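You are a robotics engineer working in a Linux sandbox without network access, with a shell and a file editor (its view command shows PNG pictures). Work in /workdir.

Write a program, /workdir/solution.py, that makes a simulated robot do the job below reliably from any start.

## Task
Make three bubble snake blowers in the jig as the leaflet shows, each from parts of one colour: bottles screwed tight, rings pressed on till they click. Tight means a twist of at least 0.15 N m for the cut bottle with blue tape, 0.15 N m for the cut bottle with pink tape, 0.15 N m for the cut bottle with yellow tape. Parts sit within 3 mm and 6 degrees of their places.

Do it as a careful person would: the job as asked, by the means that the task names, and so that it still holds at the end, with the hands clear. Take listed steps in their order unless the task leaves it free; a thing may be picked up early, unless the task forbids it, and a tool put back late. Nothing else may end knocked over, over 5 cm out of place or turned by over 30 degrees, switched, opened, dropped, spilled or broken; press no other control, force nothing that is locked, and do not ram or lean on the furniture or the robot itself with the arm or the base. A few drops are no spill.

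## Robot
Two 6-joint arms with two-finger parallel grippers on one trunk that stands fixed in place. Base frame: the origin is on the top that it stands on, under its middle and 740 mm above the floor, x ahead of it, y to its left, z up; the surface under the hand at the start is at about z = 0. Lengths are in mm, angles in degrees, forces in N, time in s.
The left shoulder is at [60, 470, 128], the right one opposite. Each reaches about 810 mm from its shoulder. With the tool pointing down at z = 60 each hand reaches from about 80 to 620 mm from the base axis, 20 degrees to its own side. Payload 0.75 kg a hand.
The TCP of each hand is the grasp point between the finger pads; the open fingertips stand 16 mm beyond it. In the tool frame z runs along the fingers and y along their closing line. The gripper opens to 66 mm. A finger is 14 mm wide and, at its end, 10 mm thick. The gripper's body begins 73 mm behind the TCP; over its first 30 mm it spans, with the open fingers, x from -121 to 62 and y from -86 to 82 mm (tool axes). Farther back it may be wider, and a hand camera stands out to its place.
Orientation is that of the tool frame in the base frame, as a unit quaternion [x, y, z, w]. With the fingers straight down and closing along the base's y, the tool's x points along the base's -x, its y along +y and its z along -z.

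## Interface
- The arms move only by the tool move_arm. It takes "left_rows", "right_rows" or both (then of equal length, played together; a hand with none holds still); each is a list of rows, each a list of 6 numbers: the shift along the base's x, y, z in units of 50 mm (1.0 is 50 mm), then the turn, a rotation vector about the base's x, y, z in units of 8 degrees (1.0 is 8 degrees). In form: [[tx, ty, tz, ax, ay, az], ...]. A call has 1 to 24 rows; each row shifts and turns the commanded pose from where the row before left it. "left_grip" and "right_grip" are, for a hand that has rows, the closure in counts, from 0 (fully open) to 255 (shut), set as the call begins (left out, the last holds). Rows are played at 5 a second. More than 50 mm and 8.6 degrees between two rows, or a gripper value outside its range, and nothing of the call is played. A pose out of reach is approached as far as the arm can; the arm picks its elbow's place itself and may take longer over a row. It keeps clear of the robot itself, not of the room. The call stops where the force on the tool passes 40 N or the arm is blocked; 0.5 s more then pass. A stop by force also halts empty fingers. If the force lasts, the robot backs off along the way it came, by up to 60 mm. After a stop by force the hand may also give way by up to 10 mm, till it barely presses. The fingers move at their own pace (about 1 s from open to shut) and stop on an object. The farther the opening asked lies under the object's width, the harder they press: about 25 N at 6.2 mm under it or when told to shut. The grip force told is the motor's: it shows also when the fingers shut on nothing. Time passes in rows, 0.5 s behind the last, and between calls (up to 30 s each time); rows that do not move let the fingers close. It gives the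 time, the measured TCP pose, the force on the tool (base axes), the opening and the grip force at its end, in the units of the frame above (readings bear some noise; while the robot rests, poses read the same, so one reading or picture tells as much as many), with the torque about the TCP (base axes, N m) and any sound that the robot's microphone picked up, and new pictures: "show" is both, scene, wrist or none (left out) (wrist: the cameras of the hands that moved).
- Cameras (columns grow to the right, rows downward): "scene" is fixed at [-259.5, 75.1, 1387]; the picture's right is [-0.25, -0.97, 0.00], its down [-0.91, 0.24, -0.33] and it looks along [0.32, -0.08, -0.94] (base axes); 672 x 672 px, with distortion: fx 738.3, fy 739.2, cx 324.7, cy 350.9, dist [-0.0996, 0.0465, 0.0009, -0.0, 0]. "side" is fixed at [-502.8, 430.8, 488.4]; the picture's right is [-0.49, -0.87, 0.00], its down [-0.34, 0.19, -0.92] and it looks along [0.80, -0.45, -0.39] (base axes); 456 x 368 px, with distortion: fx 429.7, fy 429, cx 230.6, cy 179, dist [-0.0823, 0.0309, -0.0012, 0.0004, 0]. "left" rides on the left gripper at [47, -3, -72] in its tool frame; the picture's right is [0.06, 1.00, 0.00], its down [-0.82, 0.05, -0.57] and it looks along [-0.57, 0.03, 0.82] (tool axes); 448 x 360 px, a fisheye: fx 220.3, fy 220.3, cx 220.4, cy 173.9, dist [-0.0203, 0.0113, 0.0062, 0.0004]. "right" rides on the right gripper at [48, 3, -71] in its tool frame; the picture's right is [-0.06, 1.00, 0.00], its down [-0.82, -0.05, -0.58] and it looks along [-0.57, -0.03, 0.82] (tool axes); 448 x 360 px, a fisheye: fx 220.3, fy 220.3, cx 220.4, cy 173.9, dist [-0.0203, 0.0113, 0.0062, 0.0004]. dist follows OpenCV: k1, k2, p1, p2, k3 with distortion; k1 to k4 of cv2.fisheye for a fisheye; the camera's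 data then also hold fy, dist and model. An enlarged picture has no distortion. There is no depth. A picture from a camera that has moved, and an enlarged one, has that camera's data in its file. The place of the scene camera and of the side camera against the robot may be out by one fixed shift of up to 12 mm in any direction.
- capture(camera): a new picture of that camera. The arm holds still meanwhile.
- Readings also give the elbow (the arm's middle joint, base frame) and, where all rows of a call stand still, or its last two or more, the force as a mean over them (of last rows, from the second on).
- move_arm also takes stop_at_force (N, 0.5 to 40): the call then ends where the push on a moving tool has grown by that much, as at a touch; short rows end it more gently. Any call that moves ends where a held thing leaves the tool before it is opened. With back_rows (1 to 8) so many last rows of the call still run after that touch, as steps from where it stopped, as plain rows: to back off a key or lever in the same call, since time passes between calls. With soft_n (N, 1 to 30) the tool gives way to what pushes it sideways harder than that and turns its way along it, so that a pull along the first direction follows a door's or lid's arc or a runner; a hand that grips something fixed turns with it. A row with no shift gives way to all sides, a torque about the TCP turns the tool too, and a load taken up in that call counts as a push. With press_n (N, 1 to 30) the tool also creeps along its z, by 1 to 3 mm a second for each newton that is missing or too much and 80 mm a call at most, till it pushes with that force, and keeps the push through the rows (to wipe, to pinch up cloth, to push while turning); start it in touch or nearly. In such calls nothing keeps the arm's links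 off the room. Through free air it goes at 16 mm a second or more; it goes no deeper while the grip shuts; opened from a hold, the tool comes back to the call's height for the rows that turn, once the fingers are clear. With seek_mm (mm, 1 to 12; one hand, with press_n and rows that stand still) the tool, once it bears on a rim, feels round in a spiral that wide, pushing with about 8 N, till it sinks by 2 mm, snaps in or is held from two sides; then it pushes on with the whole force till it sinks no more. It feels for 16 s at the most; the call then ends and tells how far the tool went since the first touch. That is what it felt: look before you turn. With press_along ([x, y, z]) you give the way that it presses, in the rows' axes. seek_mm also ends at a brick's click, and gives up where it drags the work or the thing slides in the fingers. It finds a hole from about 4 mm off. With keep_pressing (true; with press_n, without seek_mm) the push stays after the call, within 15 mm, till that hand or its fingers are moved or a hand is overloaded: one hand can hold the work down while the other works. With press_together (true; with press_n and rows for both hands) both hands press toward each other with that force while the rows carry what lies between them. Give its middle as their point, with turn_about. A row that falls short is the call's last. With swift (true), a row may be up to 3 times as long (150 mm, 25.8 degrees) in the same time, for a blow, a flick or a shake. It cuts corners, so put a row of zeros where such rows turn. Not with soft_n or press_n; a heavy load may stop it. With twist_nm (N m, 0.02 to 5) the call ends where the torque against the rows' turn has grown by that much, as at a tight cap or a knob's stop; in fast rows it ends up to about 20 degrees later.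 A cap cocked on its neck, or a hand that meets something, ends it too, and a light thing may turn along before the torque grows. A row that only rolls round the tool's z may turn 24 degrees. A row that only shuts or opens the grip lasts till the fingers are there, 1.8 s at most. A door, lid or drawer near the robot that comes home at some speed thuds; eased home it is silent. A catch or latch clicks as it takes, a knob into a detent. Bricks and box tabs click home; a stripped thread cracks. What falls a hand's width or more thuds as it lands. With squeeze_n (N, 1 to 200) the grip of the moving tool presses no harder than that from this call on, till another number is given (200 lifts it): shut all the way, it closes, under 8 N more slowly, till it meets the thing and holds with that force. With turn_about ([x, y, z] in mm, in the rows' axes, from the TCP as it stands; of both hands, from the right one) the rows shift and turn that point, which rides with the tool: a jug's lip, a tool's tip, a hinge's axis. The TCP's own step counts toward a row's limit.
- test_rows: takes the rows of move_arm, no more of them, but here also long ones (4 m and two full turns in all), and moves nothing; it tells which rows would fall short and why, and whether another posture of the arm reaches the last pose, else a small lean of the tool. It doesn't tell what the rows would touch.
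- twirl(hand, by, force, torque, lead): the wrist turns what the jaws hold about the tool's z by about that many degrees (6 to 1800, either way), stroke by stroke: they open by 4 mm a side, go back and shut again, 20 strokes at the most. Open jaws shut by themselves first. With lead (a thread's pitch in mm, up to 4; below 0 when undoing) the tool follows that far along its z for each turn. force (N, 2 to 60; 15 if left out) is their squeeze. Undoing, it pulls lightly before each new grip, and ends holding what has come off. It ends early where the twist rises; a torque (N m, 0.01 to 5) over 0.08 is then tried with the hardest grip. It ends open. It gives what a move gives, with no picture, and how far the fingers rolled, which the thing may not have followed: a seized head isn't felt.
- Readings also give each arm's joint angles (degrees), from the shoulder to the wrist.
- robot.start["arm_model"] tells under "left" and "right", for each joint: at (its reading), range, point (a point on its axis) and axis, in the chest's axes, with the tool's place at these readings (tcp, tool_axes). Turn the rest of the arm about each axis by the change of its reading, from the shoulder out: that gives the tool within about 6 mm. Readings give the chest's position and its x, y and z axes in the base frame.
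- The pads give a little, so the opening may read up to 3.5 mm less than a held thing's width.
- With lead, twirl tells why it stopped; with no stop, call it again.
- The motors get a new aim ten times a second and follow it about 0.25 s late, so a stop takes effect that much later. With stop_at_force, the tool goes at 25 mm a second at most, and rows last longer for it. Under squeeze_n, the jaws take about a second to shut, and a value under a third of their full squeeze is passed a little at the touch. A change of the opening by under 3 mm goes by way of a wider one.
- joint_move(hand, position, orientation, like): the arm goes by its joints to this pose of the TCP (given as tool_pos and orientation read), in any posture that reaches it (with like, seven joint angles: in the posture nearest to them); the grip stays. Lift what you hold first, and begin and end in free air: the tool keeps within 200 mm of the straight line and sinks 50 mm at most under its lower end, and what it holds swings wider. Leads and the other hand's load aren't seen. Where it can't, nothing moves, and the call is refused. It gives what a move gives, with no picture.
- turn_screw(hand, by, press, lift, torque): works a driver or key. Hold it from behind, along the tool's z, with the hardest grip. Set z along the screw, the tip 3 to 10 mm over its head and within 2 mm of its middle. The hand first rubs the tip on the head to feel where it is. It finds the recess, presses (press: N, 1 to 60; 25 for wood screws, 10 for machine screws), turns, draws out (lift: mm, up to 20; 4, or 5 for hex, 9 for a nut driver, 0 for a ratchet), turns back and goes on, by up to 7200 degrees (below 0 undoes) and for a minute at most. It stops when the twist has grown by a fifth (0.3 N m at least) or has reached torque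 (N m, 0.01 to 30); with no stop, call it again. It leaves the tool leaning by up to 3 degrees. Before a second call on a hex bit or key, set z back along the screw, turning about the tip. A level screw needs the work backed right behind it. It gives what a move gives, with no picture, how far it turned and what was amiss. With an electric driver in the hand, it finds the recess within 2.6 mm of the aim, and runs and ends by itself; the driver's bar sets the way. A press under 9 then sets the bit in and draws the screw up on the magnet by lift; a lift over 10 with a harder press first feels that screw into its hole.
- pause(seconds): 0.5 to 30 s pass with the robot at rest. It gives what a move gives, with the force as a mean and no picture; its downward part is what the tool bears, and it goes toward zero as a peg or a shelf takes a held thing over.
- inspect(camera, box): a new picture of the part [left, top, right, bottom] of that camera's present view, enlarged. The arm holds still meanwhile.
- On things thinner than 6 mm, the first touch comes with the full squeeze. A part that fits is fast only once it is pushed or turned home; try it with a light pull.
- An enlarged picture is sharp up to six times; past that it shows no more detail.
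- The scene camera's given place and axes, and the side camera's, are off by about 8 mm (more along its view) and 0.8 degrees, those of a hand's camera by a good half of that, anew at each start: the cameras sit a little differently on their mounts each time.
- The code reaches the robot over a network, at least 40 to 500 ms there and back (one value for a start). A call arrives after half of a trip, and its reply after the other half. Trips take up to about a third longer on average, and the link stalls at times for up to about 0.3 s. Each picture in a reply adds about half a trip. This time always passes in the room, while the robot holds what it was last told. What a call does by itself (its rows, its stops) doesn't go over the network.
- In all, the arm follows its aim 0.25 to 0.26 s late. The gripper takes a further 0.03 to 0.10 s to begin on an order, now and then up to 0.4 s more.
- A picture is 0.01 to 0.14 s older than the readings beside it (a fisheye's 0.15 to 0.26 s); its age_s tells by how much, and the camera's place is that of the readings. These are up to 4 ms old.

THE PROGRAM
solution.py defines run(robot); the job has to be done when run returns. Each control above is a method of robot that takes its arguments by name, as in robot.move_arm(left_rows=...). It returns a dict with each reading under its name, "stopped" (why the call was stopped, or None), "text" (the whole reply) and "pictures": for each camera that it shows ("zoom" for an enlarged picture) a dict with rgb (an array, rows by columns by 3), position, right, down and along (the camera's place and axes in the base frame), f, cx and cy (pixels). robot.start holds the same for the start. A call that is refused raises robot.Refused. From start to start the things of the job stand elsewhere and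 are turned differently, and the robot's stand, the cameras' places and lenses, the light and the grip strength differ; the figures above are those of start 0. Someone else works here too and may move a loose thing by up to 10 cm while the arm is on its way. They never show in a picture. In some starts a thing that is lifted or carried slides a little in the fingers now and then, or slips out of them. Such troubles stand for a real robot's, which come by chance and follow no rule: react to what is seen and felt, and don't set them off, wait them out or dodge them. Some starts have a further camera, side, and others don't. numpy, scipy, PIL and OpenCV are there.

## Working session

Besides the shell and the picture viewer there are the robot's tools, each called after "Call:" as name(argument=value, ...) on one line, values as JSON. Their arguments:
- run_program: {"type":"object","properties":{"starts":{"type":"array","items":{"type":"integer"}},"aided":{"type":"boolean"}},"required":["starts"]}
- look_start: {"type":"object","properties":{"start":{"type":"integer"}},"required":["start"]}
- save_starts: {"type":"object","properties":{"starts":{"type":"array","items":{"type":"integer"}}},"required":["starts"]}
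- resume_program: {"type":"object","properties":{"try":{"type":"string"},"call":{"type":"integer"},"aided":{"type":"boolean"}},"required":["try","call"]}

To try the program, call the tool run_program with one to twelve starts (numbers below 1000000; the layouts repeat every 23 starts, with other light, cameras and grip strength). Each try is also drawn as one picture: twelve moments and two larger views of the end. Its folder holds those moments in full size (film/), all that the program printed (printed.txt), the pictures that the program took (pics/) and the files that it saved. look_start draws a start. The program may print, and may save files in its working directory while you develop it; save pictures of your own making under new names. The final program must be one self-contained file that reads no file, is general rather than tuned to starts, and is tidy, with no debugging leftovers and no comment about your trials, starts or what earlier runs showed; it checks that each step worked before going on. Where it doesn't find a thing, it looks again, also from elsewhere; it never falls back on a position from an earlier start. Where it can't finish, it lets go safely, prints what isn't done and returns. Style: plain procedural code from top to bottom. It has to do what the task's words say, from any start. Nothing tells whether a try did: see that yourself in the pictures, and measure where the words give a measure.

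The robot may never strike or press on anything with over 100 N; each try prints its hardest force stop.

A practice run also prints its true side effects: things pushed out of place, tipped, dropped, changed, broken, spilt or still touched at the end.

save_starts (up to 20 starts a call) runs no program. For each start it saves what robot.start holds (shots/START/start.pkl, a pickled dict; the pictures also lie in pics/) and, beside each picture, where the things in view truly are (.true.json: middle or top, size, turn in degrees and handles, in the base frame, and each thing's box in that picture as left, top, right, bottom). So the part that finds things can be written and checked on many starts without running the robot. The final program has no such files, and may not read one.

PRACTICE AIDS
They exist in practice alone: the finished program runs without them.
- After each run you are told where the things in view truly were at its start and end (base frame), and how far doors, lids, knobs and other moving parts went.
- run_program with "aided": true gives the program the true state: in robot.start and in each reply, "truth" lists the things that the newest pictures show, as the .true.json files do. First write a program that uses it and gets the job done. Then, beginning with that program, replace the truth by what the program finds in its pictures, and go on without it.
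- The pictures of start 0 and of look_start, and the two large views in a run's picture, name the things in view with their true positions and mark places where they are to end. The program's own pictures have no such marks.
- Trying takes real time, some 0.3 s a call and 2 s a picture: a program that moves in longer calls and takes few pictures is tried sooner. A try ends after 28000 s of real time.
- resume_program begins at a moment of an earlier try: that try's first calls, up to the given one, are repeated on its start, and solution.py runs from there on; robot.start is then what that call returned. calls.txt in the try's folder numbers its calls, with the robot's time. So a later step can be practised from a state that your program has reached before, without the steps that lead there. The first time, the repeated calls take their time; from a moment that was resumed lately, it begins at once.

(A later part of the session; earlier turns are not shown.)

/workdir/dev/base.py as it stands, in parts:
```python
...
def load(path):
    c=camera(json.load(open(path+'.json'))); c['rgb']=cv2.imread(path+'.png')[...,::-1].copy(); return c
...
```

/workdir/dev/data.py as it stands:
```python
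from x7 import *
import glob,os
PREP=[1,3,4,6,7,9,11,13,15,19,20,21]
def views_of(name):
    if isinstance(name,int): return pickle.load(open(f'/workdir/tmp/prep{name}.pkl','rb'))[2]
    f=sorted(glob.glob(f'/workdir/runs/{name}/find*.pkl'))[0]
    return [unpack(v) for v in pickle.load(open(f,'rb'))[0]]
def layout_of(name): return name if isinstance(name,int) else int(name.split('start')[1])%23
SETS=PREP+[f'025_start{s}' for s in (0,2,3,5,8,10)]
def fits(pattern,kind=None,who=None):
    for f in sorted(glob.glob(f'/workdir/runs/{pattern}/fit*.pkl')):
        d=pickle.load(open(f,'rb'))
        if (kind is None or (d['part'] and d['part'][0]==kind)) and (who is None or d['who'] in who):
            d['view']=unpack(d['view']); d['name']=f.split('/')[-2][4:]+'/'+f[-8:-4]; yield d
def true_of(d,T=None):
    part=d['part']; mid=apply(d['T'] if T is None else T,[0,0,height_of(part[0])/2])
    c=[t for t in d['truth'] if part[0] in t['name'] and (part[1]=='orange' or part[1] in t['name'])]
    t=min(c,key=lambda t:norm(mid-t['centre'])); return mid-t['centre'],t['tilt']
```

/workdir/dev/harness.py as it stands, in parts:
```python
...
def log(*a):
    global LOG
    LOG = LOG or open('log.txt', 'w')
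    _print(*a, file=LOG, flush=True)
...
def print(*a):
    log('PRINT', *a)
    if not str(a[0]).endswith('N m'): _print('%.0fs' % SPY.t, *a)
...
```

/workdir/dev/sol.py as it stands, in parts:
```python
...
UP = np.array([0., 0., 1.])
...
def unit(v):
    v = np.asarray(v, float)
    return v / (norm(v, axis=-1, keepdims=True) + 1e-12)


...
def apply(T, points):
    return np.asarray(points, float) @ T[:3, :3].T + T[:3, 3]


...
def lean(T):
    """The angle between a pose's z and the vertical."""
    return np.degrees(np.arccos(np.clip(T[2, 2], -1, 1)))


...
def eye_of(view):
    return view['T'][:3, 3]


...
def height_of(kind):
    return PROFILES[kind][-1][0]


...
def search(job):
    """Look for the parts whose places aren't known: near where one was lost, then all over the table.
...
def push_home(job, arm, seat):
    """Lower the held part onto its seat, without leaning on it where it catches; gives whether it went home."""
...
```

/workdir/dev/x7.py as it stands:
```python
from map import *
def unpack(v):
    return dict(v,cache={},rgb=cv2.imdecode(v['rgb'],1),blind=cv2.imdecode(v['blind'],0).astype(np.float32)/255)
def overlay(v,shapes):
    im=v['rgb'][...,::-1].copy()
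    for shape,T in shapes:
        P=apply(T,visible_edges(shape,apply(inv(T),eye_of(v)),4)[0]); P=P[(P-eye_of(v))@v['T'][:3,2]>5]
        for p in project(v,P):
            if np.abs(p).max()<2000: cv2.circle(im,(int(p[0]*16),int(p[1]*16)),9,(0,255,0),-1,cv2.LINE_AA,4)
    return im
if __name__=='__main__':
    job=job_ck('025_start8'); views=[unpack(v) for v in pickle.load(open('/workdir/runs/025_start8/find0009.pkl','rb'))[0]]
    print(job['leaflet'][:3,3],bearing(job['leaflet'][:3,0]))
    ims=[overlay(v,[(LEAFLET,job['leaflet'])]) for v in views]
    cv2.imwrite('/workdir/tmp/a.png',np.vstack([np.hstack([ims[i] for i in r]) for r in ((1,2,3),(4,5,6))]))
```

View /workdir/tmp/m.png

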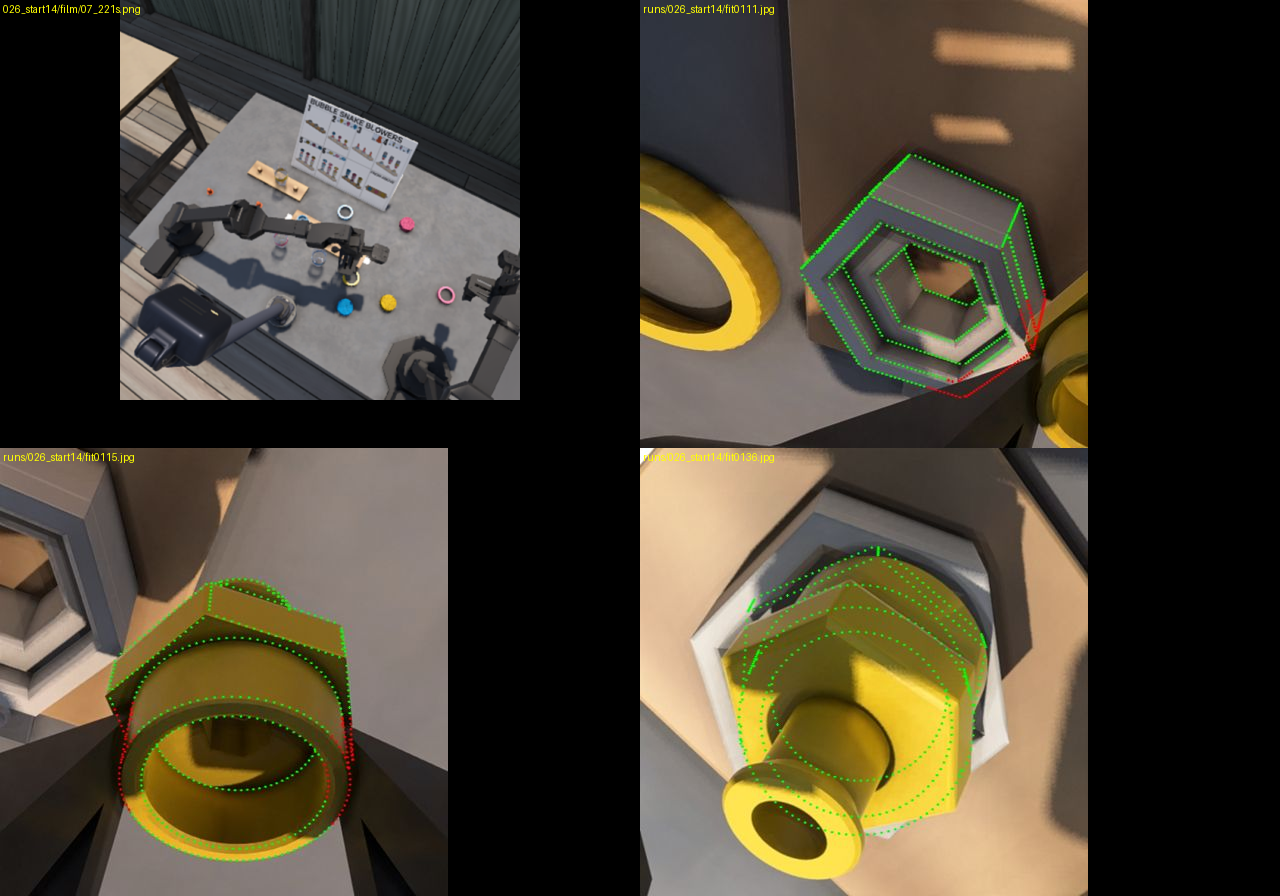

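```bash
cd /workdir && F='inspect\|zoom<\|#.*settle<\|measure_in_hand<\|travel<'; for s in 16 22; do n=$(grep -n "PRINT stopped" runs/026_start$s/log.txt | head -1 | cut -d: -f1); sed -n "$((n-32)),$((n+22))p" runs/026_start$s/log.txt | grep -v "$F" | grep -v "tour<\|FOUND" | cut -c1-200; echo; done; n=$(grep -n "PRINT out of" runs/026_start17/log.txt | head -1 | cut -d: -f1); sed -n "$((n-32)),$((n+2))p" runs/026_start17/log.txt | grep "fit\|PLAN\|settle [TF]" | cut -c1-220
```

```text
    lower to 6.0 got 10.0 off [-0.3 -0.7]
#712 1360s lower<push_home  right_rows=4  | [254.   54.9 175.7] F[0 0 4] Tq[-0.24, 0.0, -0.01] w58.0 g20  
    lower to 0.0 got 1.7 off [-0.8 -1. ]
#713 1362s lower<push_home  right_rows=2  | [255.   55.5 174.4] F[-4 -9  2] Tq[-0.25, 0.04, 0.02] w58.0 g20  {'heard': 'snap'}
    lower to -4.0 got 0.3 off [ 0.2 -0.4]
#714 1363s let_go<install  right_rows=1  | [256.1  57.8 174.6] F[ 4 11 10] Tq[-0.32, -0.01, 0.01] w58.3 g20  
#715 1364s set_fingers<let_go  right_rows=1 squeeze_n=200 right_grip=0  | [255.1  57.  174.6] F[-1 -3  0] Tq[0.05, -0.08, -0.02] w65.9 g0  
#716 1366s lift<let_go  right_rows=5  | [256.   57.5 210.1] F[ -6 -14  -6] Tq[0.23, -0.02, -0.01] w65.9 g0  
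    fit0718 stays_at ring-blue ok n5 sup 0.32 match 0.65 moved [ 0.3 -1.1  0.6] [-2.   0.7 -0.1] -> [253.2  52.4 154.6] lean [0.8 2.2] yaw 55.0 TRUE [255  55 158] tilt 0 err [-1.7 -2.4  3.4]
    STAYS True blue ring
CHECKPOINT call 718
    PLAN ('ring', 'pink') at [ 227.9 -499.1   -1.4] lean [0. 0.] yaw -0.2 cost 4.9 right tilt 15 socket pink -> [254.5 -52.1 151.4] lean [0.1 0.2] yaw 44.9 cpu 297
#719 1370s set_fingers<pick  right_rows=1 squeeze_n=200 right_grip=0  | [256.1  57.9 210.4] F[ -4 -11  -3] Tq[0.16, -0.03, -0.01] w65.9 g0  
    fit0723 pick ring-pink ok n5 sup 0.37 match 0.76 moved [0.6 0.7 0.4] [-0.2  1.  -1.7] -> [ 228.5 -498.4   -1. ] lean [1.  0.2] yaw -1.9 TRUE [ 228 -496    7] tilt 0 err [ 0.7 -2.4 -1.1]
    settle True miss [-2.   0.8  1.8] [ 0.   0.1 -0.1]
PRINT stopped in row 1 (right hand): the force on the tool passed its limit at 40 N (the readings are from after the stop); the commanded pose is now the measured one
CHECKPOINT call 744
    PLAN ('ring', 'pink') at [ 227.9 -499.2   -0.8] lean [0. 0.] yaw -6.3 cost 3.9 right tilt 15 socket pink -> [254.5 -52.1 151.4] lean [0.1 0.2] yaw 84.9 cpu 302
#745 1439s set_fingers<pick  right_rows=1 squeeze_n=200 right_grip=0  | [ 273.  -473.8  251. ] F[4 0 1] Tq[0.0, -0.06, 0.03] w65.9 g0  {'stops so far': '1, the hardest at 40 N'}
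    fit0748 pick ring-pink ok n5 sup 0.44 match 0.83 moved [ 0.9  0.8 -0.4] [ 0.2  1.  -1.4] -> [ 228.8 -498.4   -1.2] lean [ 1.  -0.2] yaw -7.7 TRUE [ 228 -496    7] tilt 0 err [ 1.  -2.4 -1.3]
    settle True miss [-1.  -0.3  3.5] [ 0.2  0.1 -0.1]

    settle False miss [1.4 0.4 0.5] [-0.2 -0.3  0.1]
#548 1044s lower<push_home  left_rows=4  | [303.7  -3.9 169.7] F[ 2 -2  2] Tq[0.19, 0.03, 0.05] w57.8 g18  
    lower to 6.0 got 5.2 off [-3.3  0.5]
#549 1046s lower<push_home  left_rows=3  | [306.2  -3.3 165.6] F[1 0 7] Tq[0.25, 0.18, 0.02] w58.0 g20  {'heard': 'snap'}
    lower to 0.0 got 1.1 off [-0.7  1.1]
#550 1046s let_go<install  left_rows=1  | [306.3  -3.4 165.5] F[ 2 -3  6] Tq[0.17, 0.12, 0.03] w57.8 g19  
#551 1047s set_fingers<let_go  left_rows=1 squeeze_n=200 left_grip=0  | [306.3  -2.9 164.8] F[ 1 -1  2] Tq[-0.02, 0.04, -0.02] w66.0 g0  
#552 1049s lift<let_go  left_rows=5  | [306.   -2.6 198.3] F[-4  9 -4] Tq[-0.26, -0.04, 0.02] w66.0 g0  
    fit0554 stays_at ring-yellow ok n5 sup 0.34 match 0.69 moved [0.1 0.1 0.6] [1.6 1.3 0.4] -> [306.4  -7.1 150.3] lean [ 1.3 -1.6] yaw 37.5 TRUE [305  -5 158] tilt 0 err [ 1.6 -2.3 -0.8]
    STAYS True yellow ring
CHECKPOINT call 554
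    PLAN ('ring', 'pink') at [ 144.6 -307.6    0. ] lean [0. 0.] yaw -0.0 cost 6.5 right tilt 30 socket pink -> [307.7  98.3 150.9] lean [0. 0.] yaw 163.7 cpu 293
#556 1058s set_fingers<pick  right_rows=1 squeeze_n=200 right_grip=0  | [ 270.8 -469.6  258.9] F[-1  0  0] Tq[-0.01, 0.0, 0.0] w65.9 g0  
    fit0559 pick ring-pink ok n5 sup 0.29 match 0.70 moved [ 0.2  0.8 -0.6] [ 0.   0.1 -0. ] -> [ 144.8 -306.8   -0.6] lean [ 0.1 -0. ] yaw -0.1 TRUE [ 145 -308    7] tilt 0 err [-0.2  1.2 -0.7]
    settle True miss [-1.8 -0.2  3.2] [-0.5  0.2  0.2]
PRINT stopped in row 1 (right hand): the force on the tool passed its limit at 42 N (the readings are from after the stop); the commanded pose is now the measured one
CHECKPOINT call 576
    PLAN ('ring', 'pink') at [ 144.4 -307.3   -0.4] lean [0. 0.] yaw -0.0 cost 6.7 right tilt 30 socket pink -> [307.7  98.3 150.9] lean [0. 0.] yaw -96.3 cpu 300
#577 1120s set_fingers<pick  right_rows=1 squeeze_n=200 right_grip=0  | [ 276.6 -474.9  252.6] F[3 0 1] Tq[0.04, -0.06, -0.05] w65.9 g0  {'stops so far': '1, the hardest at 42 N'}
    fit0580 pick ring-pink ok n5 sup 0.44 match 0.85 moved [-0.8 -0.1  1.3] [-0.3 -0.4 -5.3] -> [ 143.6 -307.4    0.9] lean [-0.4  0.3] yaw -5.3 TRUE [ 145 -308    7] tilt 0 err [-1.4  0.7  0.8]
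    settle True miss [-1.4 -0.6 -0.4] [ 0.1  0.1 -0.2]

    fit0725 measure_in_hand ring-pink ok n7 sup 0.35 match 0.62 moved [ 1.5 -1.2  0.2] [-0.4 -0.8 -0. ] -> [313.1  -1.2 173.3] lean [-0.4  1.4] yaw 118.2 TRUE [307   2 181] tilt 1 err [ 6.  -3.  -0.8]
    settle False miss [ 0.5 -1.8 -0. ] [-0.1  0.3 -0.1]
    fit0743 sight_seat hood-pink ok n1 sup 0.41 match 0.95 moved [-0.4 -2.4  1.7] [0.3 0.5 0.6] -> [312.   -2.8 141.1] lean [ 0.5 -0.4] yaw 138.6 TRUE [305   0 152] tilt 0 err [ 7.1 -2.8  0.1]
    fit0747 measure_in_hand ring-pink ok n7 sup 0.25 match 0.63 moved [ 0.3  1.7 15.1] [12.4  2.3 -6.3] -> [309.3  -5.5 197.5] lean [  2.5 -11.3] yaw 112.0 TRUE [303  -4 204] tilt 16 err [ 6.6 -2.9  0.2]
```

```bash
cd /workdir && for s in 16 22; do n=$(grep -n "PRINT stopped" runs/026_start$s/log.txt | head -1 | cut -d: -f1); sed -n "$((n-8)),$((n-1))p" runs/026_start$s/log.txt | cut -c1-150; echo; done; n=$(grep -n "PRINT out of" runs/026_start17/log.txt | head -1 | cut -d: -f1); sed -n "$((n-75)),$((n))p" runs/026_start17/log.txt | grep -v "inspect\|zoom<\|measure_in_hand<"| cut -c1-190 | grep -v "settle<" ; sed -n "$((n-75)),$((n))p" runs/026_start17/log.txt | grep "settle<bring" | cut -c1-120 | tail -10
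```

```text
#727 1385s settle<pick  right_rows=1  | [ 232.9 -492.    18. ] F[-3  0  2] Tq[0.1, 0.23, -0.03] w65.9 g0  
#728 1386s settle<pick  right_rows=1  | [ 233.8 -492.2   17.5] F[-7  2 12] Tq[0.26, 0.17, 0.07] w65.9 g0  
#729 1387s settle<pick  right_rows=1  | [ 233.9 -492.2   17.4] F[-10   1  17] Tq[0.67, 0.18, 0.28] w65.9 g0  
#730 1388s settle<pick  right_rows=1  | [ 233.9 -492.2   17.4] F[-10   3  18] Tq[0.73, 0.32, 0.43] w65.9 g0  
#731 1389s settle<pick  right_rows=1  | [ 233.9 -492.2   17.4] F[-12   4  22] Tq[0.88, 0.26, 0.64] w65.9 g0  
#732 1390s settle<pick  right_rows=1  | [ 233.7 -492.2   17.2] F[-13   4  29] Tq[0.98, 0.42, 0.76] w65.9 g0  
#733 1391s settle<pick  right_rows=1  | [ 233.7 -492.2   17.2] F[-20   6  34] Tq[1.09, 0.24, 0.91] w65.9 g0  
#734 1392s settle<pick  right_rows=1  | [ 233.7 -492.3   17.5] F[ 2 -1  5] Tq[0.22, -0.07, -0.01] w65.8 g0 STOP stopped in row 1 (right hand): the for

#560 1065s settle<pick  right_rows=2  | [ 143.5 -297.4   41.4] F[0 0 3] Tq[-0.21, 0.0, 0.07] w65.9 g0  
    settle True miss [-1.8 -0.2  3.2] [-0.5  0.2  0.2]
#561 1066s settle<pick  right_rows=3  | [ 143.6 -298.    20.9] F[0 1 4] Tq[-0.15, 0.07, 0.0] w65.9 g0  
#562 1067s settle<pick  right_rows=1  | [ 144.1 -297.8   16.9] F[ 0  3 18] Tq[-0.4, -0.28, 0.15] w65.8 g0  
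#563 1068s settle<pick  right_rows=1  | [ 144.2 -297.7   16.9] F[-6 -7 22] Tq[-0.13, -0.39, 0.1] w65.8 g0  
#564 1069s settle<pick  right_rows=1  | [ 144.2 -297.7   16.8] F[-7 -7 29] Tq[-0.12, -0.23, -0.03] w65.8 g0  
#565 1070s settle<pick  right_rows=1  | [ 144.2 -297.7   16.8] F[-8 -7 38] Tq[-0.56, -0.13, 0.07] w65.8 g0  
#566 1071s settle<pick  right_rows=1  | [ 144.2 -297.7   17. ] F[1 0 5] Tq[0.16, -0.15, 0.03] w65.8 g0 STOP stopped in row 1 (right hand): the force o

    fit0695 measure_in_hand ring-yellow ok n7 sup 0.40 match 0.71 moved [-0.7 -1.6  1.1] [-1.6  1.5 -0.3] -> [ 312.2 -106.7  191.3] lean [1.1 1.1] yaw 35.0 TRUE [ 306 -105  198] tilt 0 err [
    settle True miss [ 0.4 -0.5  0.7] [ 0.2  0.3 -0.1]
#700 1194s lower<push_home  right_rows=4  | [ 305.6 -106.5  176.5] F[6 8 4] Tq[-0.1, 0.15, -0.01] w57.9 g17  
    lower to 6.0 got 7.5 off [ 0. -1.]
#701 1196s lower<push_home  right_rows=3  | [ 305.4 -107.8  168.4] F[-2 -3  3] Tq[0.0, 0.03, 0.03] w57.9 g17  
    lower to 0.0 got -0.5 off [-0.1 -2.4]
#702 1196s lower<push_home  right_rows=2  | [ 305.5 -106.9  167.8] F[-4 -7  1] Tq[-0.3, 0.14, 0.0] w57.9 g17  {'heard': 'snap'}
    lower to -4.0 got -1.2 off [-0.1 -1.4]
#703 1197s let_go<install  right_rows=1  | [ 305.9 -105.9  167.8] F[1 0 3] Tq[-0.23, 0.2, 0.0] w57.9 g17  
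#704 1199s set_fingers<let_go  right_rows=1 squeeze_n=200 right_grip=0  | [ 306.  -105.7  167.8] F[-2 -1  0] Tq[-0.1, -0.03, 0.01] w66.2 g0  
#705 1200s lift<let_go  right_rows=5  | [ 306.  -106.3  202.8] F[ 0  1 -4] Tq[0.09, -0.15, -0.03] w66.2 g0  
    fit0707 stays_at ring-yellow ok n5 sup 0.29 match 0.63 moved [ 1.   0.3 -1.5] [-1.2  1.1  0.4] -> [ 311.3 -106.3  151.5] lean [1.  1.1] yaw 35.7 TRUE [ 305 -105  158] tilt 0 err [ 6.4 -1
    STAYS True yellow ring
CHECKPOINT call 707
    PLAN ('ring', 'pink') at [ 329.7 -453.2   -1.4] lean [0. 0.] yaw 3.6 cost 4.0 right tilt 0 socket pink -> [312.4  -0.4 150.3] lean [-0.  -0.1] yaw 118.0 cpu 367
#708 1206s set_fingers<pick  right_rows=1 squeeze_n=200 right_grip=0  | [ 306.2 -106.1  206.7] F[ 0 -1 -4] Tq[0.17, -0.05, -0.03] w66.2 g0  
#709 1210s travel<pick  right_rows=16  | [ 321.9 -448.2   60.8] F[8 0 0] Tq[-0.02, 0.09, 0.0] w66.2 g0  
    fit0711 pick ring-pink ok n5 sup 0.39 match 0.77 moved [-0.8  0.4  1.4] [0.2 0.5 0.1] -> [ 328.9 -452.7    0. ] lean [ 0.5 -0.2] yaw 3.7 TRUE [ 322 -451    7] tilt 0 err [ 6.9 -1.8 -0.1]
    settle True miss [-0.1 -0.2  1.8] [ 0.  -0.2 -0.1]
    settle True miss [-0.4 -0.8  1.6] [-0.1  0.2 -0.1]
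#716 1218s set_fingers<take_hold  right_rows=1 squeeze_n=20 right_grip=255  | [ 325.6 -449.7   20. ] F[1 0 5] Tq[-0.02, 0.02, -0.03] w58.6 g18  
#717 1220s lift<pick  right_rows=5  | [ 326.3 -449.3   55.6] F[ 0  0 -5] Tq[0.02, -0.17, -0.06] w58.6 g18  
#718 1226s travel<sight_seat  right_rows=24  | [ 400.2 -122.7  201.7] F[-9 -8 -5] Tq[0.11, -0.13, -0.04] w58.6 g18  
#719 1228s travel<sight_seat  right_rows=8  | [319.5 -30.5 231.7] F[ -7 -11  -5] Tq[0.1, -0.17, -0.04] w58.6 g18  
    fit0721 sight_seat hood-pink ok n1 sup 0.47 match 0.95 moved [-1.7 -2.8  1.1] [ 0.4  0.5 -0. ] -> [310.7  -3.1 140.4] lean [ 0.5 -0.5] yaw 137.9 TRUE [304   0 152] tilt 0 err [ 6.8 -3.2 
#722 1231s travel<bring_over  right_rows=2  | [305.9   0.5 194.6] F[1 2 4] Tq[-0.11, 0.13, 0.02] w58.6 g18  
    fit0725 measure_in_hand ring-pink ok n7 sup 0.35 match 0.62 moved [ 1.5 -1.2  0.2] [-0.4 -0.8 -0. ] -> [313.1  -1.2 173.3] lean [-0.4  1.4] yaw 118.2 TRUE [307   2 181] tilt 1 err [ 6.  
    settle False miss [ 0.5 -1.8 -0. ] [-0.1  0.3 -0.1]
#735 1245s lower<push_home  right_rows=4  | [304.4  -3.3 182.8] F[ 8 15  6] Tq[-0.07, 0.12, -0.02] w58.2 g18  
    lower to 6.0 got 10.6 off [ 1.2 -1.2]
#736 1247s lower<push_home  right_rows=4  | [305.1  -3.4 181.6] F[6 9 7] Tq[-0.02, -0.06, -0.02] w58.2 g18  
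    lower to 0.0 got 9.4 off [ 2.1 -1.2]
#737 1248s lower<push_home  right_rows=5  | [306.8  -3.7 173.5] F[ 6  8 14] Tq[-0.08, -0.19, 0.0] w58.6 g18  
    lower to -4.0 got 1.4 off [ 3.9 -1.5]
#738 1250s lower<push_home  right_rows=4  | [307.5  -3.1 171. ] F[ 2  3 13] Tq[-0.13, -0.13, -0.04] w58.3 g18  
    lower to -9.0 got -1.1 off [ 4.7 -0.8]
#739 1252s lower<push_home  right_rows=6  | [307.3  -3.3 163.7] F[ 4  7 17] Tq[-0.18, -0.22, -0.07] w58.3 g18  
    lower to -16.0 got -8.4 off [ 4.5 -1. ]
#740 1254s lift<install  right_rows=6  | [310.1  -1.8 207.4] F[ -6 -10  -4] Tq[0.07, -0.06, -0.04] w58.3 g18  
#741 1255s travel<sight_seat  right_rows=2  | [316.9 -31.3 235.4] F[ 9 15  5] Tq[0.16, -0.08, -0.07] w58.3 g18  
    fit0743 sight_seat hood-pink ok n1 sup 0.41 match 0.95 moved [-0.4 -2.4  1.7] [0.3 0.5 0.6] -> [312.   -2.8 141.1] lean [ 0.5 -0.4] yaw 138.6 TRUE [305   0 152] tilt 0 err [ 7.1 -2.8  0.
#744 1258s travel<bring_over  right_rows=2  | [302.   -5.8 203.1] F[ -7 -13  -5] Tq[-0.17, 0.07, 0.04] w58.3 g17  
    fit0747 measure_in_hand ring-pink ok n7 sup 0.25 match 0.63 moved [ 0.3  1.7 15.1] [12.4  2.3 -6.3] -> [309.3  -5.5 197.5] lean [  2.5 -11.3] yaw 112.0 TRUE [303  -4 204] tilt 16 err [ 6
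PRINT out of reach of the right arm
#699 1193s settle<bring_over  right_rows=1  | [ 306.1 -105.8  185.7] F[6 8 3] Tq[-0.15, 0.03, -0.01] w57.9 g17  
#726 1236s settle<bring_over  right_rows=1  | [305.7  -0.8 180.6] F[ 7 14 10] Tq[-0.34, 0.1, -0.01] w58.2 g18  
#727 1237s settle<bring_over  right_rows=3  | [304.9  -2.1 193.5] F[ 1  2 -3] Tq[0.17, -0.05, 0.01] w58.2 g18  
#728 1238s settle<bring_over  right_rows=1  | [304.   -3.6 186. ] F[ 7 13  2] Tq[-0.03, 0.04, -0.05] w58.2 g18  
#729 1239s settle<bring_over  right_rows=1  | [303.6  -4.5 183.9] F[ 7 12  3] Tq[-0.11, 0.04, 0.0] w58.2 g18  
#730 1240s settle<bring_over  right_rows=3  | [302.9  -3.8 194.3] F[ -8 -13  -6] Tq[0.13, -0.13, -0.04] w58.2 g18  
#731 1241s settle<bring_over  right_rows=1  | [302.4  -1.9 190.3] F[10 17  5] Tq[-0.13, 0.14, 0.01] w58.2 g18  
#732 1242s settle<bring_over  right_rows=1  | [301.3  -1.7 190. ] F[10 17  5] Tq[-0.18, 0.02, 0.02] w58.2 g18  
#733 1243s settle<bring_over  right_rows=1  | [302.   -2.  189.3] F[-1 -2  0] Tq[0.01, -0.04, 0.01] w58.2 g18  
#734 1244s settle<bring_over  right_rows=1  | [304.   -3.7 188.3] F[ -8 -13  -5] Tq[0.03, -0.07, -0.03] w58.2 g18  
```

```bash
cd /workdir && cat > dev/ins.py <<'EOF'
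import sys,re,glob
# one line per insertion attempt: aims->heights (Fz), offsets, outcome
for f in sorted(glob.glob('/workdir/runs/%s/log.txt'%sys.argv[1])):
    cur=None; out=[]; F=None; plan=''
    def flush(end):
        global cur
        if cur and (len(sys.argv)<3 or any(k in plan for k in sys.argv[2].split(','))): print(f.split('/')[-2][4:].replace('start',''),plan,' '.join(cur),end)
        cur=None
    for l in open(f):
        m=re.search(r"PLAN \('(\w+)', '(\w+)'\).* (left|right) tilt (\S+)",l)
        if m: flush('?'); plan='%s-%s %s t%s'%(m[1],m[2][0],m[3][0].upper(),m[4])
        m=re.search(r'#(\d+) .*lower<push_home.*F\[ *(\S+) +(\S+) +(\S+)\]',l)
        if m: F=m[4]+('*' if 'snap' in l else ''); cur=cur or ['#'+m[1]]
        m=re.search(r'lower to (\S+) got (\S+) off \[ *(\S+) +(\S+) *\]',l)
        if m and cur: cur.append('%.0f>%s(%s|%.1f)'%(float(m[1]),m[2],F,(float(m[3])**2+float(m[4])**2)**.5))
        m=re.search(r'measure_in_hand \S+ (\w+) .*-> \[ *\S+ +\S+ +(\S+) *\] lean \[ *(\S+) +(\S+) *\].*tilt (\d+)',l)
        if m and cur: cur.append('[%s l%.0f/%s]'%(m[1],(float(m[3])**2+float(m[4])**2)**.5,m[5]))
        if 'lift<install' in l and cur: flush('RETRY')
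        if 'let_go<install' in l or 'turn<screw' in l: flush('ok')
EOF
python3 dev/ins.py '026*' | grep -v "^14.*mouthpiece-y" | sed 's/mouthpiece/mp/' | sort -k2,2 -s | cut -c1-150
```

```text
12 bottle-b L t0 #480 12>14.7(3|0.6) 3>5.4(3|0.7) [ok l0/2] ok
16 bottle-b L t0 #369 12>9.8(3|3.0) 3>5.9(13|2.4) [ok l3/3] ok
17 bottle-b L t0 #396 12>10.3(3|1.9) 3>3.9(9|1.0) [ok l1/0] ok
18 bottle-b L t0 #225 12>12.7(4|0.6) 3>9.6(2|1.9) -2>4.1(15|3.8) [ok l1/0] ok
22 bottle-b L t0 #295 12>12.8(1|1.5) 3>4.3(8|1.4) [ok l0/1] ok
12 bottle-p L t0 #569 12>12.1(2|2.4) 3>6.0(2|1.8) [ok l0/1] ok
16 bottle-p R t0 #452 12>12.7(2|0.6) 3>4.5(3|0.9) [ok l0/1] ok
17 bottle-p L t0 #454 12>13.0(3|0.6) 3>6.9(5|0.6) [ok l1/1] ok
18 bottle-p R t0 #316 12>13.2(3|0.6) 3>3.1(6|0.9) [ok l0/0] ok
22 bottle-p L t0 #243 12>16.0(2|0.6) 3>2.7(11|0.4) [ok l1/1] ok
12 bottle-y R t0 #655 12>11.4(2|1.7) 3>2.8(4|2.2) [ok l0/1] ok
16 bottle-y R t0 #528 12>12.8(4|0.6) 3>3.5(3|1.3) [ok l0/1] ok
17 bottle-y R t0 #544 12>11.7(3|2.8) 3>2.4(3|3.3) [ok l1/1] ok
18 bottle-y R t0 #407 12>13.9(2|1.0) 3>5.2(5|0.9) [ok l0/0] ok
22 bottle-y L t0 #361 12>13.4(4|1.1) 3>4.2(4|1.0) [ok l0/1] ok
12 hood-b L t30 #811 12>10.0(3|1.4) 0>0.4(6|0.9) [ok l1/0] ok
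16 hood-b R t15 #619 12>13.5(4|0.4) 0>2.5(3|1.1) [ok l0/2] ok
17 hood-b R t30 #665 12>10.4(2|0.4) 0>6.0(4|0.8) -5>1.1(7|1.6) [ok l1/0] ok
18 hood-b R t15 #532 12>11.3(3|0.4) 0>0.2(3|0.7) [ok l1/4] ok
22 hood-b L t0 #511 12>11.5(2|2.0) 0>2.3(10|0.9) [ok l1/1] ok
12 hood-p L t0 #782 12>13.4(1|1.6) 0>-0.6(4|1.8) [ok l2/0] ok
16 hood-p R t0 #649 12>10.5(0|3.0) 0>0.5(8|2.4) [ok l1/2] ok
17 hood-p R t15 #630 12>10.8(3|1.1) 0>1.0(4|2.7) [ok l0/0] ok
18 hood-p R t0 #503 12>13.0(4|0.7) 0>0.1(7|0.8) [ok l1/3] ok
22 hood-p R t30 #451 12>11.1(2|1.6) 0>1.3(3|1.7) [ok l0/0] ok
12 hood-y R t0 #711 12>10.4(2|0.8) 0>1.4(2|0.3) [ok l1/4] ok
16 hood-y R t0 #582 12>11.9(2|0.3) 0>1.0(4|1.1) [ok l1/3] ok
17 hood-y R t0 #598 12>11.8(3|3.5) 0>0.3(7|1.3) [ok l3/2] ok
18 hood-y R t0 #472 12>12.2(4|1.9) 0>1.5(4|1.5) [ok l2/4] ok
22 hood-y R t0 #418 12>14.2(5|1.6) 0>0.7(4|2.1) [ok l1/4] ok
12 mp-b L t0 #101 11>18.4(12|3.3) 1>13.2(17|9.0) RETRY
12 mp-b L t0 #113 11>17.1(11|1.7) 1>14.1(16|6.9) RETRY
12 mp-b L t0 #126 11>14.4(10|3.1) 1>11.7(16|7.5) RETRY
12 mp-b L t0 #166 11>16.5(12|3.5) 1>14.1(23|6.0) RETRY
12 mp-b L t0 #179 11>15.5(10|1.4) 1>10.7(13|7.3) RETRY
12 mp-b L t0 #193 11>16.4(10|2.9) 1>12.4(12|8.7) RETRY
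12 mp-b L t0 #232 11>9.2(2|1.1) 1>0.6(7|0.6) [ok l4/1] ok
14 mp-b L t0 #71 11>15.6(11|4.5) 1>11.6(16|9.8) RETRY
14 mp-b L t0 #85 11>11.1(4|0.5) 1>3.3(8|0.5) [ok l2/6] ok
16 mp-b L t0 #31 11>12.0(3|0.3) 1>1.6(3|0.9) [ok l0/1] ok
17 mp-b L t15 #38 11>7.8(4|1.9) 1>0.7(4|0.2) [ok l0/1] ok
18 mp-b L t0 #29 11>10.6(4|0.1) 1>1.2(4|0.6) [ok l4/3] ok
22 mp-b L t0 #83 11>9.7(2|0.5) 1>1.5(10|0.3) [ok l6/1] ok
12 mp-p L t0 #28 11>17.0(0|0.8) 1>1.6(4|0.2) [ok l3/1] ok
14 mp-p L t0 #36 11>11.7(3|0.2) 1>0.3(3|0.9) [ok l7/0] ok
16 mp-p R t0 #66 11>12.7(3|1.2) 1>3.1(5|1.7) [ok l10/2] RETRY
16 mp-p R t0 #82 11>17.1(12|1.8) 1>12.8(20|5.9) RETRY
16 mp-p R t0 #97 11>15.4(11|2.1) 1>12.1(15|6.1) RETRY
16 mp-p R t45 #202 11>1.2(3|2.1) 1>0.3(4|2.1) [ok l0/0] ok
17 mp-p L t0 #134 11>13.8(0|0.7) 1>5.0(6|0.9) -3>0.6(2|1.0) [ok l1/0] ok
18 mp-p L t15 #93 11>12.4(2|1.4) 1>-1.1(2|0.7) [ok l0/1] ok
22 mp-p L t0 #115 11>10.7(3|2.3) 1>2.5(4|0.8) [ok l2/1] ok
12 mp-y R t0 #66 11>9.4(3|3.2) 1>3.2(8|0.3) [ok l5/7] ok
16 mp-y R t0 #147 11>9.4(4|1.4) 1>0.8(4|0.5) [ok l2/0] ok
17 mp-y R t15 #74 11>10.7(3|0.6) 1>0.3(4|0.4) [ok l1/2] ok
18 mp-y R t15 #60 11>10.4(3|1.7) 1>0.3(4|1.0) [ok l1/1] ok
22 mp-y L t0 #41 11>10.4(3|1.4) 1>0.9(3|0.4) [ok l3/0] ok
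12 ring-b R t30 #909 6>7.3(3|1.2) 0>1.2(4|0.6) -4>0.7(5|0.2) -9>-0.1(7*|0.6) ok
16 ring-b R t15 #711 6>10.0(6|0.8) 0>1.7(4|1.3) -4>0.3(2*|0.4) ok
18 ring-b R t0 #626 6>6.5(4|2.5) 0>2.0(5|2.5) -4>0.2(14*|0.7) ok
22 ring-b L t0 #682 6>3.9(3|1.3) 0>-0.5(9*|2.8) ok
12 ring-p R t0 #874 6>10.7(7|1.2) 0>7.1(16|0.8) -4>-0.7(8*|1.6) ok
16 ring-p R t15 #769 6>7.2(0|0.4) 0>2.0(5|0.8) -4>1.0(8*|1.2) ok
17 ring-p R t0 #735 6>10.6(6|1.7) 0>9.4(7|2.4) -4>1.4(14|4.2) -9>-1.1(13|4.8) -16>-8.4(17|4.6) RETRY
18 ring-p R t15 #593 6>8.6(2|0.9) 0>0.9(6|1.5) -4>-1.1(7*|0.7) ok
22 ring-p R t30 #599 6>12.3(6|1.9) 0>11.8(3|1.7) -4>7.5(9|3.4) -9>5.4(14|4.7) -16>2.9(17|5.3) RETRY
22 ring-p R t30 #621 6>8.3(4|0.4) 0>2.6(3|0.5) -4>1.8(4|0.8) -9>0.6(9*|1.6) ok
12 ring-y R t0 #843 6>6.8(1|0.8) 0>0.3(4|0.4) -4>-0.9(13*|1.4) ok
16 ring-y R t0 #683 6>5.3(3|0.6) 0>1.1(4*|0.4) ok
17 ring-y R t0 #700 6>7.5(4|1.0) 0>-0.5(3|2.4) -4>-1.2(1*|1.4) ok
18 ring-y R t0 #562 6>3.8(2|1.3) 0>1.2(10*|0.4) ok
22 ring-y L t15 #548 6>5.2(2|3.3) 0>1.1(7*|1.3) ok
12 valve-o L t0 #261 8>11.5(10|0.6) 1>8.7(13|3.3) -3>4.1(12|4.2) [ok l15/27] RETRY
12 valve-o L t0 #280 8>7.4(5|1.6) 1>2.9(5|0.6) [ok l12/1] RETRY
12 valve-o L t0 #298 8>7.7(4|1.4) 1>2.6(5|0.7) [ok l11/0] RETRY
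12 valve-o L t0 #343 8>5.6(3|1.6) 1>-0.2(4|1.3) [ok l2/1] ok
12 valve-o R t0 #380 8>8.0(3|1.3) 1>0.6(2|0.7) [ok l3/1] ok
12 valve-o L t15 #413 8>7.0(3|1.4) 1>2.1(5|1.6) [ok l5/0] ok
12 valve-o R t0 #444 8>5.2(0|1.9) 1>0.2(7|1.6) [ok l2/1] ok
16 valve-o L t0 #234 8>5.9(4|1.6) 1>1.3(5|0.8) [ok l12/2] RETRY
16 valve-o L t0 #256 8>11.2(6|0.2) 1>2.3(3|1.3) [ok l1/1] ok
16 valve-o L t0 #285 8>12.0(10|0.4) 1>9.0(12|2.8) -3>5.7(8|4.5) [ok l10/32] RETRY
16 valve-o L t0 #303 8>6.8(3|1.0) 1>4.9(7|0.3) [ok l4/1] ok
16 valve-o R t15 #335 8>7.1(5|1.0) 1>2.0(5|0.3) [ok l0/1] ok
17 valve-o L t0 #173 8>12.4(10|1.0) 1>9.6(12|2.3) RETRY
17 valve-o L t0 #192 8>8.3(3|0.4) 1>6.0(12|1.3) [ok l21/3] RETRY
17 valve-o L t0 #209 8>6.4(3|1.0) 1>4.4(16|1.6) [ok l1/1] ok
17 valve-o L t0 #240 8>11.6(11|0.8) 1>8.4(13|2.7) -3>7.5(12|3.2) RETRY
17 valve-o L t0 #260 8>11.8(8|1.3) 1>10.1(10|2.8) RETRY
17 valve-o L t0 #276 8>9.6(3|1.7) 1>4.1(4|1.4) [ok l13/4] RETRY
17 valve-o R t0 #324 8>8.5(4|1.3) 1>1.8(4|1.2) [ok l1/1] ok
17 valve-o L t15 #360 8>6.3(2|0.6) 1>1.7(7|0.4) [ok l2/1] ok
18 valve-o L t0 #124 8>7.8(2|1.8) 1>2.0(4|0.8) [ok l2/1] ok
18 valve-o L t15 #155 8>0.9(3|2.5) 1>1.0(2|1.6) [ok l0/2] ok
18 valve-o L t45 #186 8>6.8(3|1.6) 1>0.3(4|1.7) [ok l1/0] ok
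22 valve-o L t0 #145 8>6.5(4|2.2) 1>3.1(13|1.7) [ok l1/1] ok
22 valve-o L t0 #176 8>6.4(2|0.7) 1>1.6(8|0.6) [ok l1/1] ok
22 valve-o L t15 #207 8>11.9(2|1.7) 1>1.8(10|0.7) [ok l1/2] ok
```

```bash
cd /workdir/dev && cat > t6.py <<'EOF'
from data import *
# relative error (in hand - sighted seat) in the camera's horizontal frame
kind=sys.argv[2]; last=None
for d in fits(sys.argv[1],None,('sight_seat','measure_in_hand','pick')):
    if d['who']=='sight_seat': last=d; continue
    if d['who']=='pick': pk=d; continue
    if last is None or d['part'][0]!=kind: last=None; continue
    v=d['view']; f=unit(v['T'][:3,2]*[1,1,0]); B=np.array([f,np.cross(UP,f),UP])
    e,tilt=true_of(d)
    if last['part']: es=true_of(last)[0]
    else: es=np.zeros(3)
    bottom=e-d['T'][:3,2]*height_of(kind)/2*[1,1,0]
    print(d['name'],v['hand'][0],'pitch %.0f'%(180-lean(v['T'])),'hand',B@e,'seat',B@es,'rel',B@(e-es),'lean',np.degrees(B@d['T'][:3,2])[:2],'prior',np.degrees(B@d['prior'][:3,2])[:2],'true',tilt)
    last=None
EOF
OMP_NUM_THREADS=1 python3 t6.py '026*' valve | sed 's/start//'
```

```text
12/0258 l pitch 36 hand [-2.6 -2.3 -2.4] seat [-2.8 -2.3 -1.4] rel [ 0.2  0.  -1. ] lean [0.2 1. ] prior [-0.5  0.2] true 1
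12/0274 l pitch 52 hand [-2.1 -3.  -2. ] seat [-3.5 -2.7 -2.4] rel [ 1.4 -0.4  0.4] lean [12.6 -1. ] prior [-0.  -0.1] true 12
12/0292 l pitch 52 hand [-2.  -2.1 -2.4] seat [-3.4 -2.8 -2.4] rel [1.4 0.8 0. ] lean [11.  -0.4] prior [0.7 0. ] true 11
12/0339 l pitch 34 hand [-2.5 -3.3 -1.5] seat [-3.9 -2.4 -0.6] rel [ 1.4 -0.9 -0.9] lean [1.3 0.2] prior [ 0.6 -0.1] true 2
12/0370 r pitch 36 hand [ 0.1  6.6 -2.5] seat [-0.5  6.  -1.4] rel [ 0.6  0.6 -1.1] lean [ 0.7 -0.9] prior [-0.1 -0.1] true 1
12/0408 l pitch 19 hand [-4.   1.5 -0.1] seat [-4.4  1.9 -1.7] rel [ 0.4 -0.4  1.6] lean [-3. -1.] prior [ 0.4 -1.5] true 1
12/0439 r pitch 35 hand [ 2.   6.1 -2.4] seat [ 2.   6.2 -2.3] rel [ 0.  -0.2 -0. ] lean [1.9 0.1] prior [ 0.1 -0.2] true 2
16/0230 l pitch 34 hand [2.1 2.9 0. ] seat [1.4 1.5 0.5] rel [ 0.7  1.3 -0.4] lean [1.5 1.2] prior [1.1 0.2] true 2
16/0246 l pitch 25 hand [ 1.2  2.9 -0.8] seat [0.3 0.9 2. ] rel [ 0.8  2.1 -2.8] lean [10.7 -0.3] prior [0.1 0.2] true 12
16/0282 l pitch 35 hand [2.  3.7 0.8] seat [1.2 2.  1.3] rel [ 0.8  1.7 -0.5] lean [1.  0.3] prior [0.4 0.1] true 2
16/0298 l pitch 48 hand [2.7 3.  1.3] seat [1.5 2.5 1.5] rel [ 1.2  0.5 -0.2] lean [19.6 -1.9] prior [ 0.2 -0.2] true 20
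16/0330 r pitch 51 hand [-0.4 -0.2 -0. ] seat [-2.1 -0.7  0.7] rel [ 1.7  0.6 -0.7] lean [-0.9 -0. ] prior [-0.3 -0.5] true 0
17/0163 l pitch 34 hand [ 6.1  5.4 -1.3] seat [ 4.3  5.7 -0. ] rel [ 1.8 -0.4 -1.2] lean [ 2.7 -0.4] prior [ 1.  -0.2] true 3
17/0182 l pitch 36 hand [4.5 5.7 1.3] seat [3.9 5.4 0.2] rel [0.6 0.3 1.1] lean [12.6 -1.2] prior [ 0.4 -0.1] true 17
17/0204 l pitch 70 hand [6.5 4.6 1.5] seat [5.6 4.6 1. ] rel [ 0.8 -0.   0.5] lean [-15.5   3.7] prior [ 0.6 -0.6] true 17
17/0236 l pitch 34 hand [ 2.6  6.8 -0.1] seat [1.1 6.  1. ] rel [ 1.5  0.8 -1.1] lean [ 1.9 -1.1] prior [ 1.4 -0.1] true 3
17/0250 l pitch 35 hand [1.9 6.9 1.5] seat [1.4 6.2 0.9] rel [0.5 0.7 0.5] lean [17.5  0.6] prior [ 0.5 -0. ] true 22
17/0269 l pitch 53 hand [2.6 6.2 1.5] seat [1.9 6.6 0.7] rel [ 0.7 -0.4  0.8] lean [14.6 -1.2] prior [ 0.3 -0.1] true 19
17/0318 r pitch 34 hand [ 3.1 -6.  -1. ] seat [ 3.6 -5.8 -1.8] rel [-0.5 -0.2  0.8] lean [ 0.6 -0.1] prior [ 0.6 -0.1] true 2
17/0351 l pitch 48 hand [3.7 6.8 0. ] seat [1.7 6.4 0.5] rel [ 2.   0.4 -0.5] lean [3.4 1.3] prior [1.6 0.2] true 3
18/0120 l pitch 36 hand [-4.2  2.9 -1.8] seat [-5.3  1.4 -0.9] rel [ 1.1  1.5 -0.9] lean [0.6 0.6] prior [0.2 0.1] true 2
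18/0152 l pitch 50 hand [-3.8  4.2 -0.1] seat [-2.8  3.3  0.5] rel [-1.   0.9 -0.6] lean [0.7 1.3] prior [ 0.1 -0.1] true 1
18/0182 l pitch 78 hand [-2.7  6.1  1.2] seat [-2.4  4.8  1.5] rel [-0.3  1.4 -0.2] lean [0.1 0.1] prior [ 2.  -0.3] true 0
22/0140 l pitch 35 hand [ 3.4  2.1 -1.5] seat [ 3.3  1.8 -1.5] rel [0.1 0.2 0.1] lean [0.2 0.7] prior [-0.2  0.1] true 1
22/0171 l pitch 36 hand [ 3.2  1.4 -2.5] seat [ 3.   1.6 -1.6] rel [ 0.2 -0.2 -0.9] lean [0.1 0. ] prior [-0.8 -0.5] true 1
22/0203 l pitch 20 hand [-0.7  3.2 -1.3] seat [-0.3  2.9 -3. ] rel [-0.4  0.3  1.7] lean [-1.8  1.1] prior [0.  1.2] true 1
```

```bash
cd /workdir/dev && cat > t7.py <<'EOF'
from data import *
import collections
S=collections.defaultdict(list)
for d in fits(sys.argv[1]):
    if not d['part'] or not d.get('ok',True) or not d['truth']: continue
    e,tilt=true_of(d); v=d['view']; mid=apply(d['T'],[0,0,height_of(d['part'][0])/2]); ray=mid-eye_of(v)
    if norm(e)>16 or tilt>4: continue
    S[d['name'].split('/')[0]+v['hand']].append((d['part'][0],d['who'],e@unit(ray),e[2],norm(ray),d['part'][1]))
A=collections.defaultdict(list)
for k,L in S.items():
    for kind,who,dep,z,dist,c in L: A[kind,who].append((dep,z,dist))
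for k in sorted(A): a=np.array(A[k]); print(k,len(a),'depth %.1f +- %.1f  z %.1f +- %.1f dist %.0f'%(a[:,0].mean(),a[:,0].std(),a[:,1].mean(),a[:,1].std(),a[:,2].mean()))
ims=[]
for n in ['026_start12/fit0095','026_start12/fit0058','026_start16/fit0062','026_start12/fit0080']:
    import os
    if os.path.exists('/workdir/runs/'+n+'.pkl'):
        v=unpack(pickle.load(open('/workdir/runs/'+n+'.pkl','rb'))['view']); im=(255*(v['rgb']/255.)**.6).astype(np.uint8); ims.append(cv2.resize(im[40:420,34:414,::-1],None,fx=1.7,fy=1.7,interpolation=cv2.INTER_CUBIC))
cv2.imwrite('/workdir/tmp/m.png',np.vstack([np.hstack(ims[:2]),np.hstack((ims+ims)[2:4])]))
EOF
OMP_NUM_THREADS=1 python3 t7.py '026*'
```

```text
('bottle', 'measure_in_hand') 38 depth 3.0 +- 1.4  z -2.7 +- 1.3 dist 130
('bottle', 'pick') 23 depth -0.1 +- 1.6  z 0.0 +- 1.6 dist 166
('bottle', 'set_down') 8 depth -1.7 +- 1.0  z 1.5 +- 1.2 dist 163
('bottle', 'sight_seat') 16 depth 0.0 +- 1.8  z -0.3 +- 1.7 dist 186
('bottle', 'stays_at') 15 depth -0.1 +- 1.4  z -0.1 +- 1.0 dist 167
('hood', 'measure_in_hand') 32 depth 0.6 +- 1.8  z -0.8 +- 1.2 dist 93
('hood', 'pick') 17 depth -0.0 +- 1.5  z -0.0 +- 1.3 dist 129
('hood', 'set_down') 2 depth 0.6 +- 0.5  z -0.3 +- 0.5 dist 125
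('hood', 'sight_seat') 16 depth 0.2 +- 2.0  z -0.5 +- 1.2 dist 149
('hood', 'stays_at') 15 depth 0.9 +- 1.6  z -0.9 +- 1.1 dist 125
('mouthpiece', 'measure_in_hand') 37 depth 0.2 +- 2.1  z -0.2 +- 1.7 dist 108
('mouthpiece', 'pick') 20 depth 1.1 +- 2.4  z -1.3 +- 1.6 dist 155
('mouthpiece', 'set_down') 2 depth 1.3 +- 0.1  z -1.6 +- 0.0 dist 118
('mouthpiece', 'sight_seat') 41 depth 0.3 +- 1.7  z -0.2 +- 1.6 dist 181
('mouthpiece', 'stays_at') 17 depth 0.6 +- 1.6  z -0.6 +- 1.6 dist 151
('ring', 'measure_in_hand') 15 depth -0.3 +- 1.9  z 0.1 +- 1.2 dist 95
('ring', 'pick') 17 depth 0.8 +- 1.9  z -0.3 +- 1.2 dist 132
('ring', 'set_down') 1 depth 0.1 +- 0.0  z 0.5 +- 0.0 dist 127
('ring', 'stays_at') 13 depth -0.3 +- 2.0  z 0.3 +- 1.4 dist 123
('valve', 'measure_in_hand') 37 depth 2.9 +- 3.8  z -2.2 +- 3.1 dist 101
('valve', 'pick') 18 depth 1.8 +- 1.7  z -1.4 +- 1.5 dist 139
('valve', 'set_down') 2 depth 0.6 +- 0.4  z 0.3 +- 1.6 dist 114
('valve', 'stays_at') 15 depth 0.8 +- 2.3  z -0.6 +- 1.8 dist 135
```

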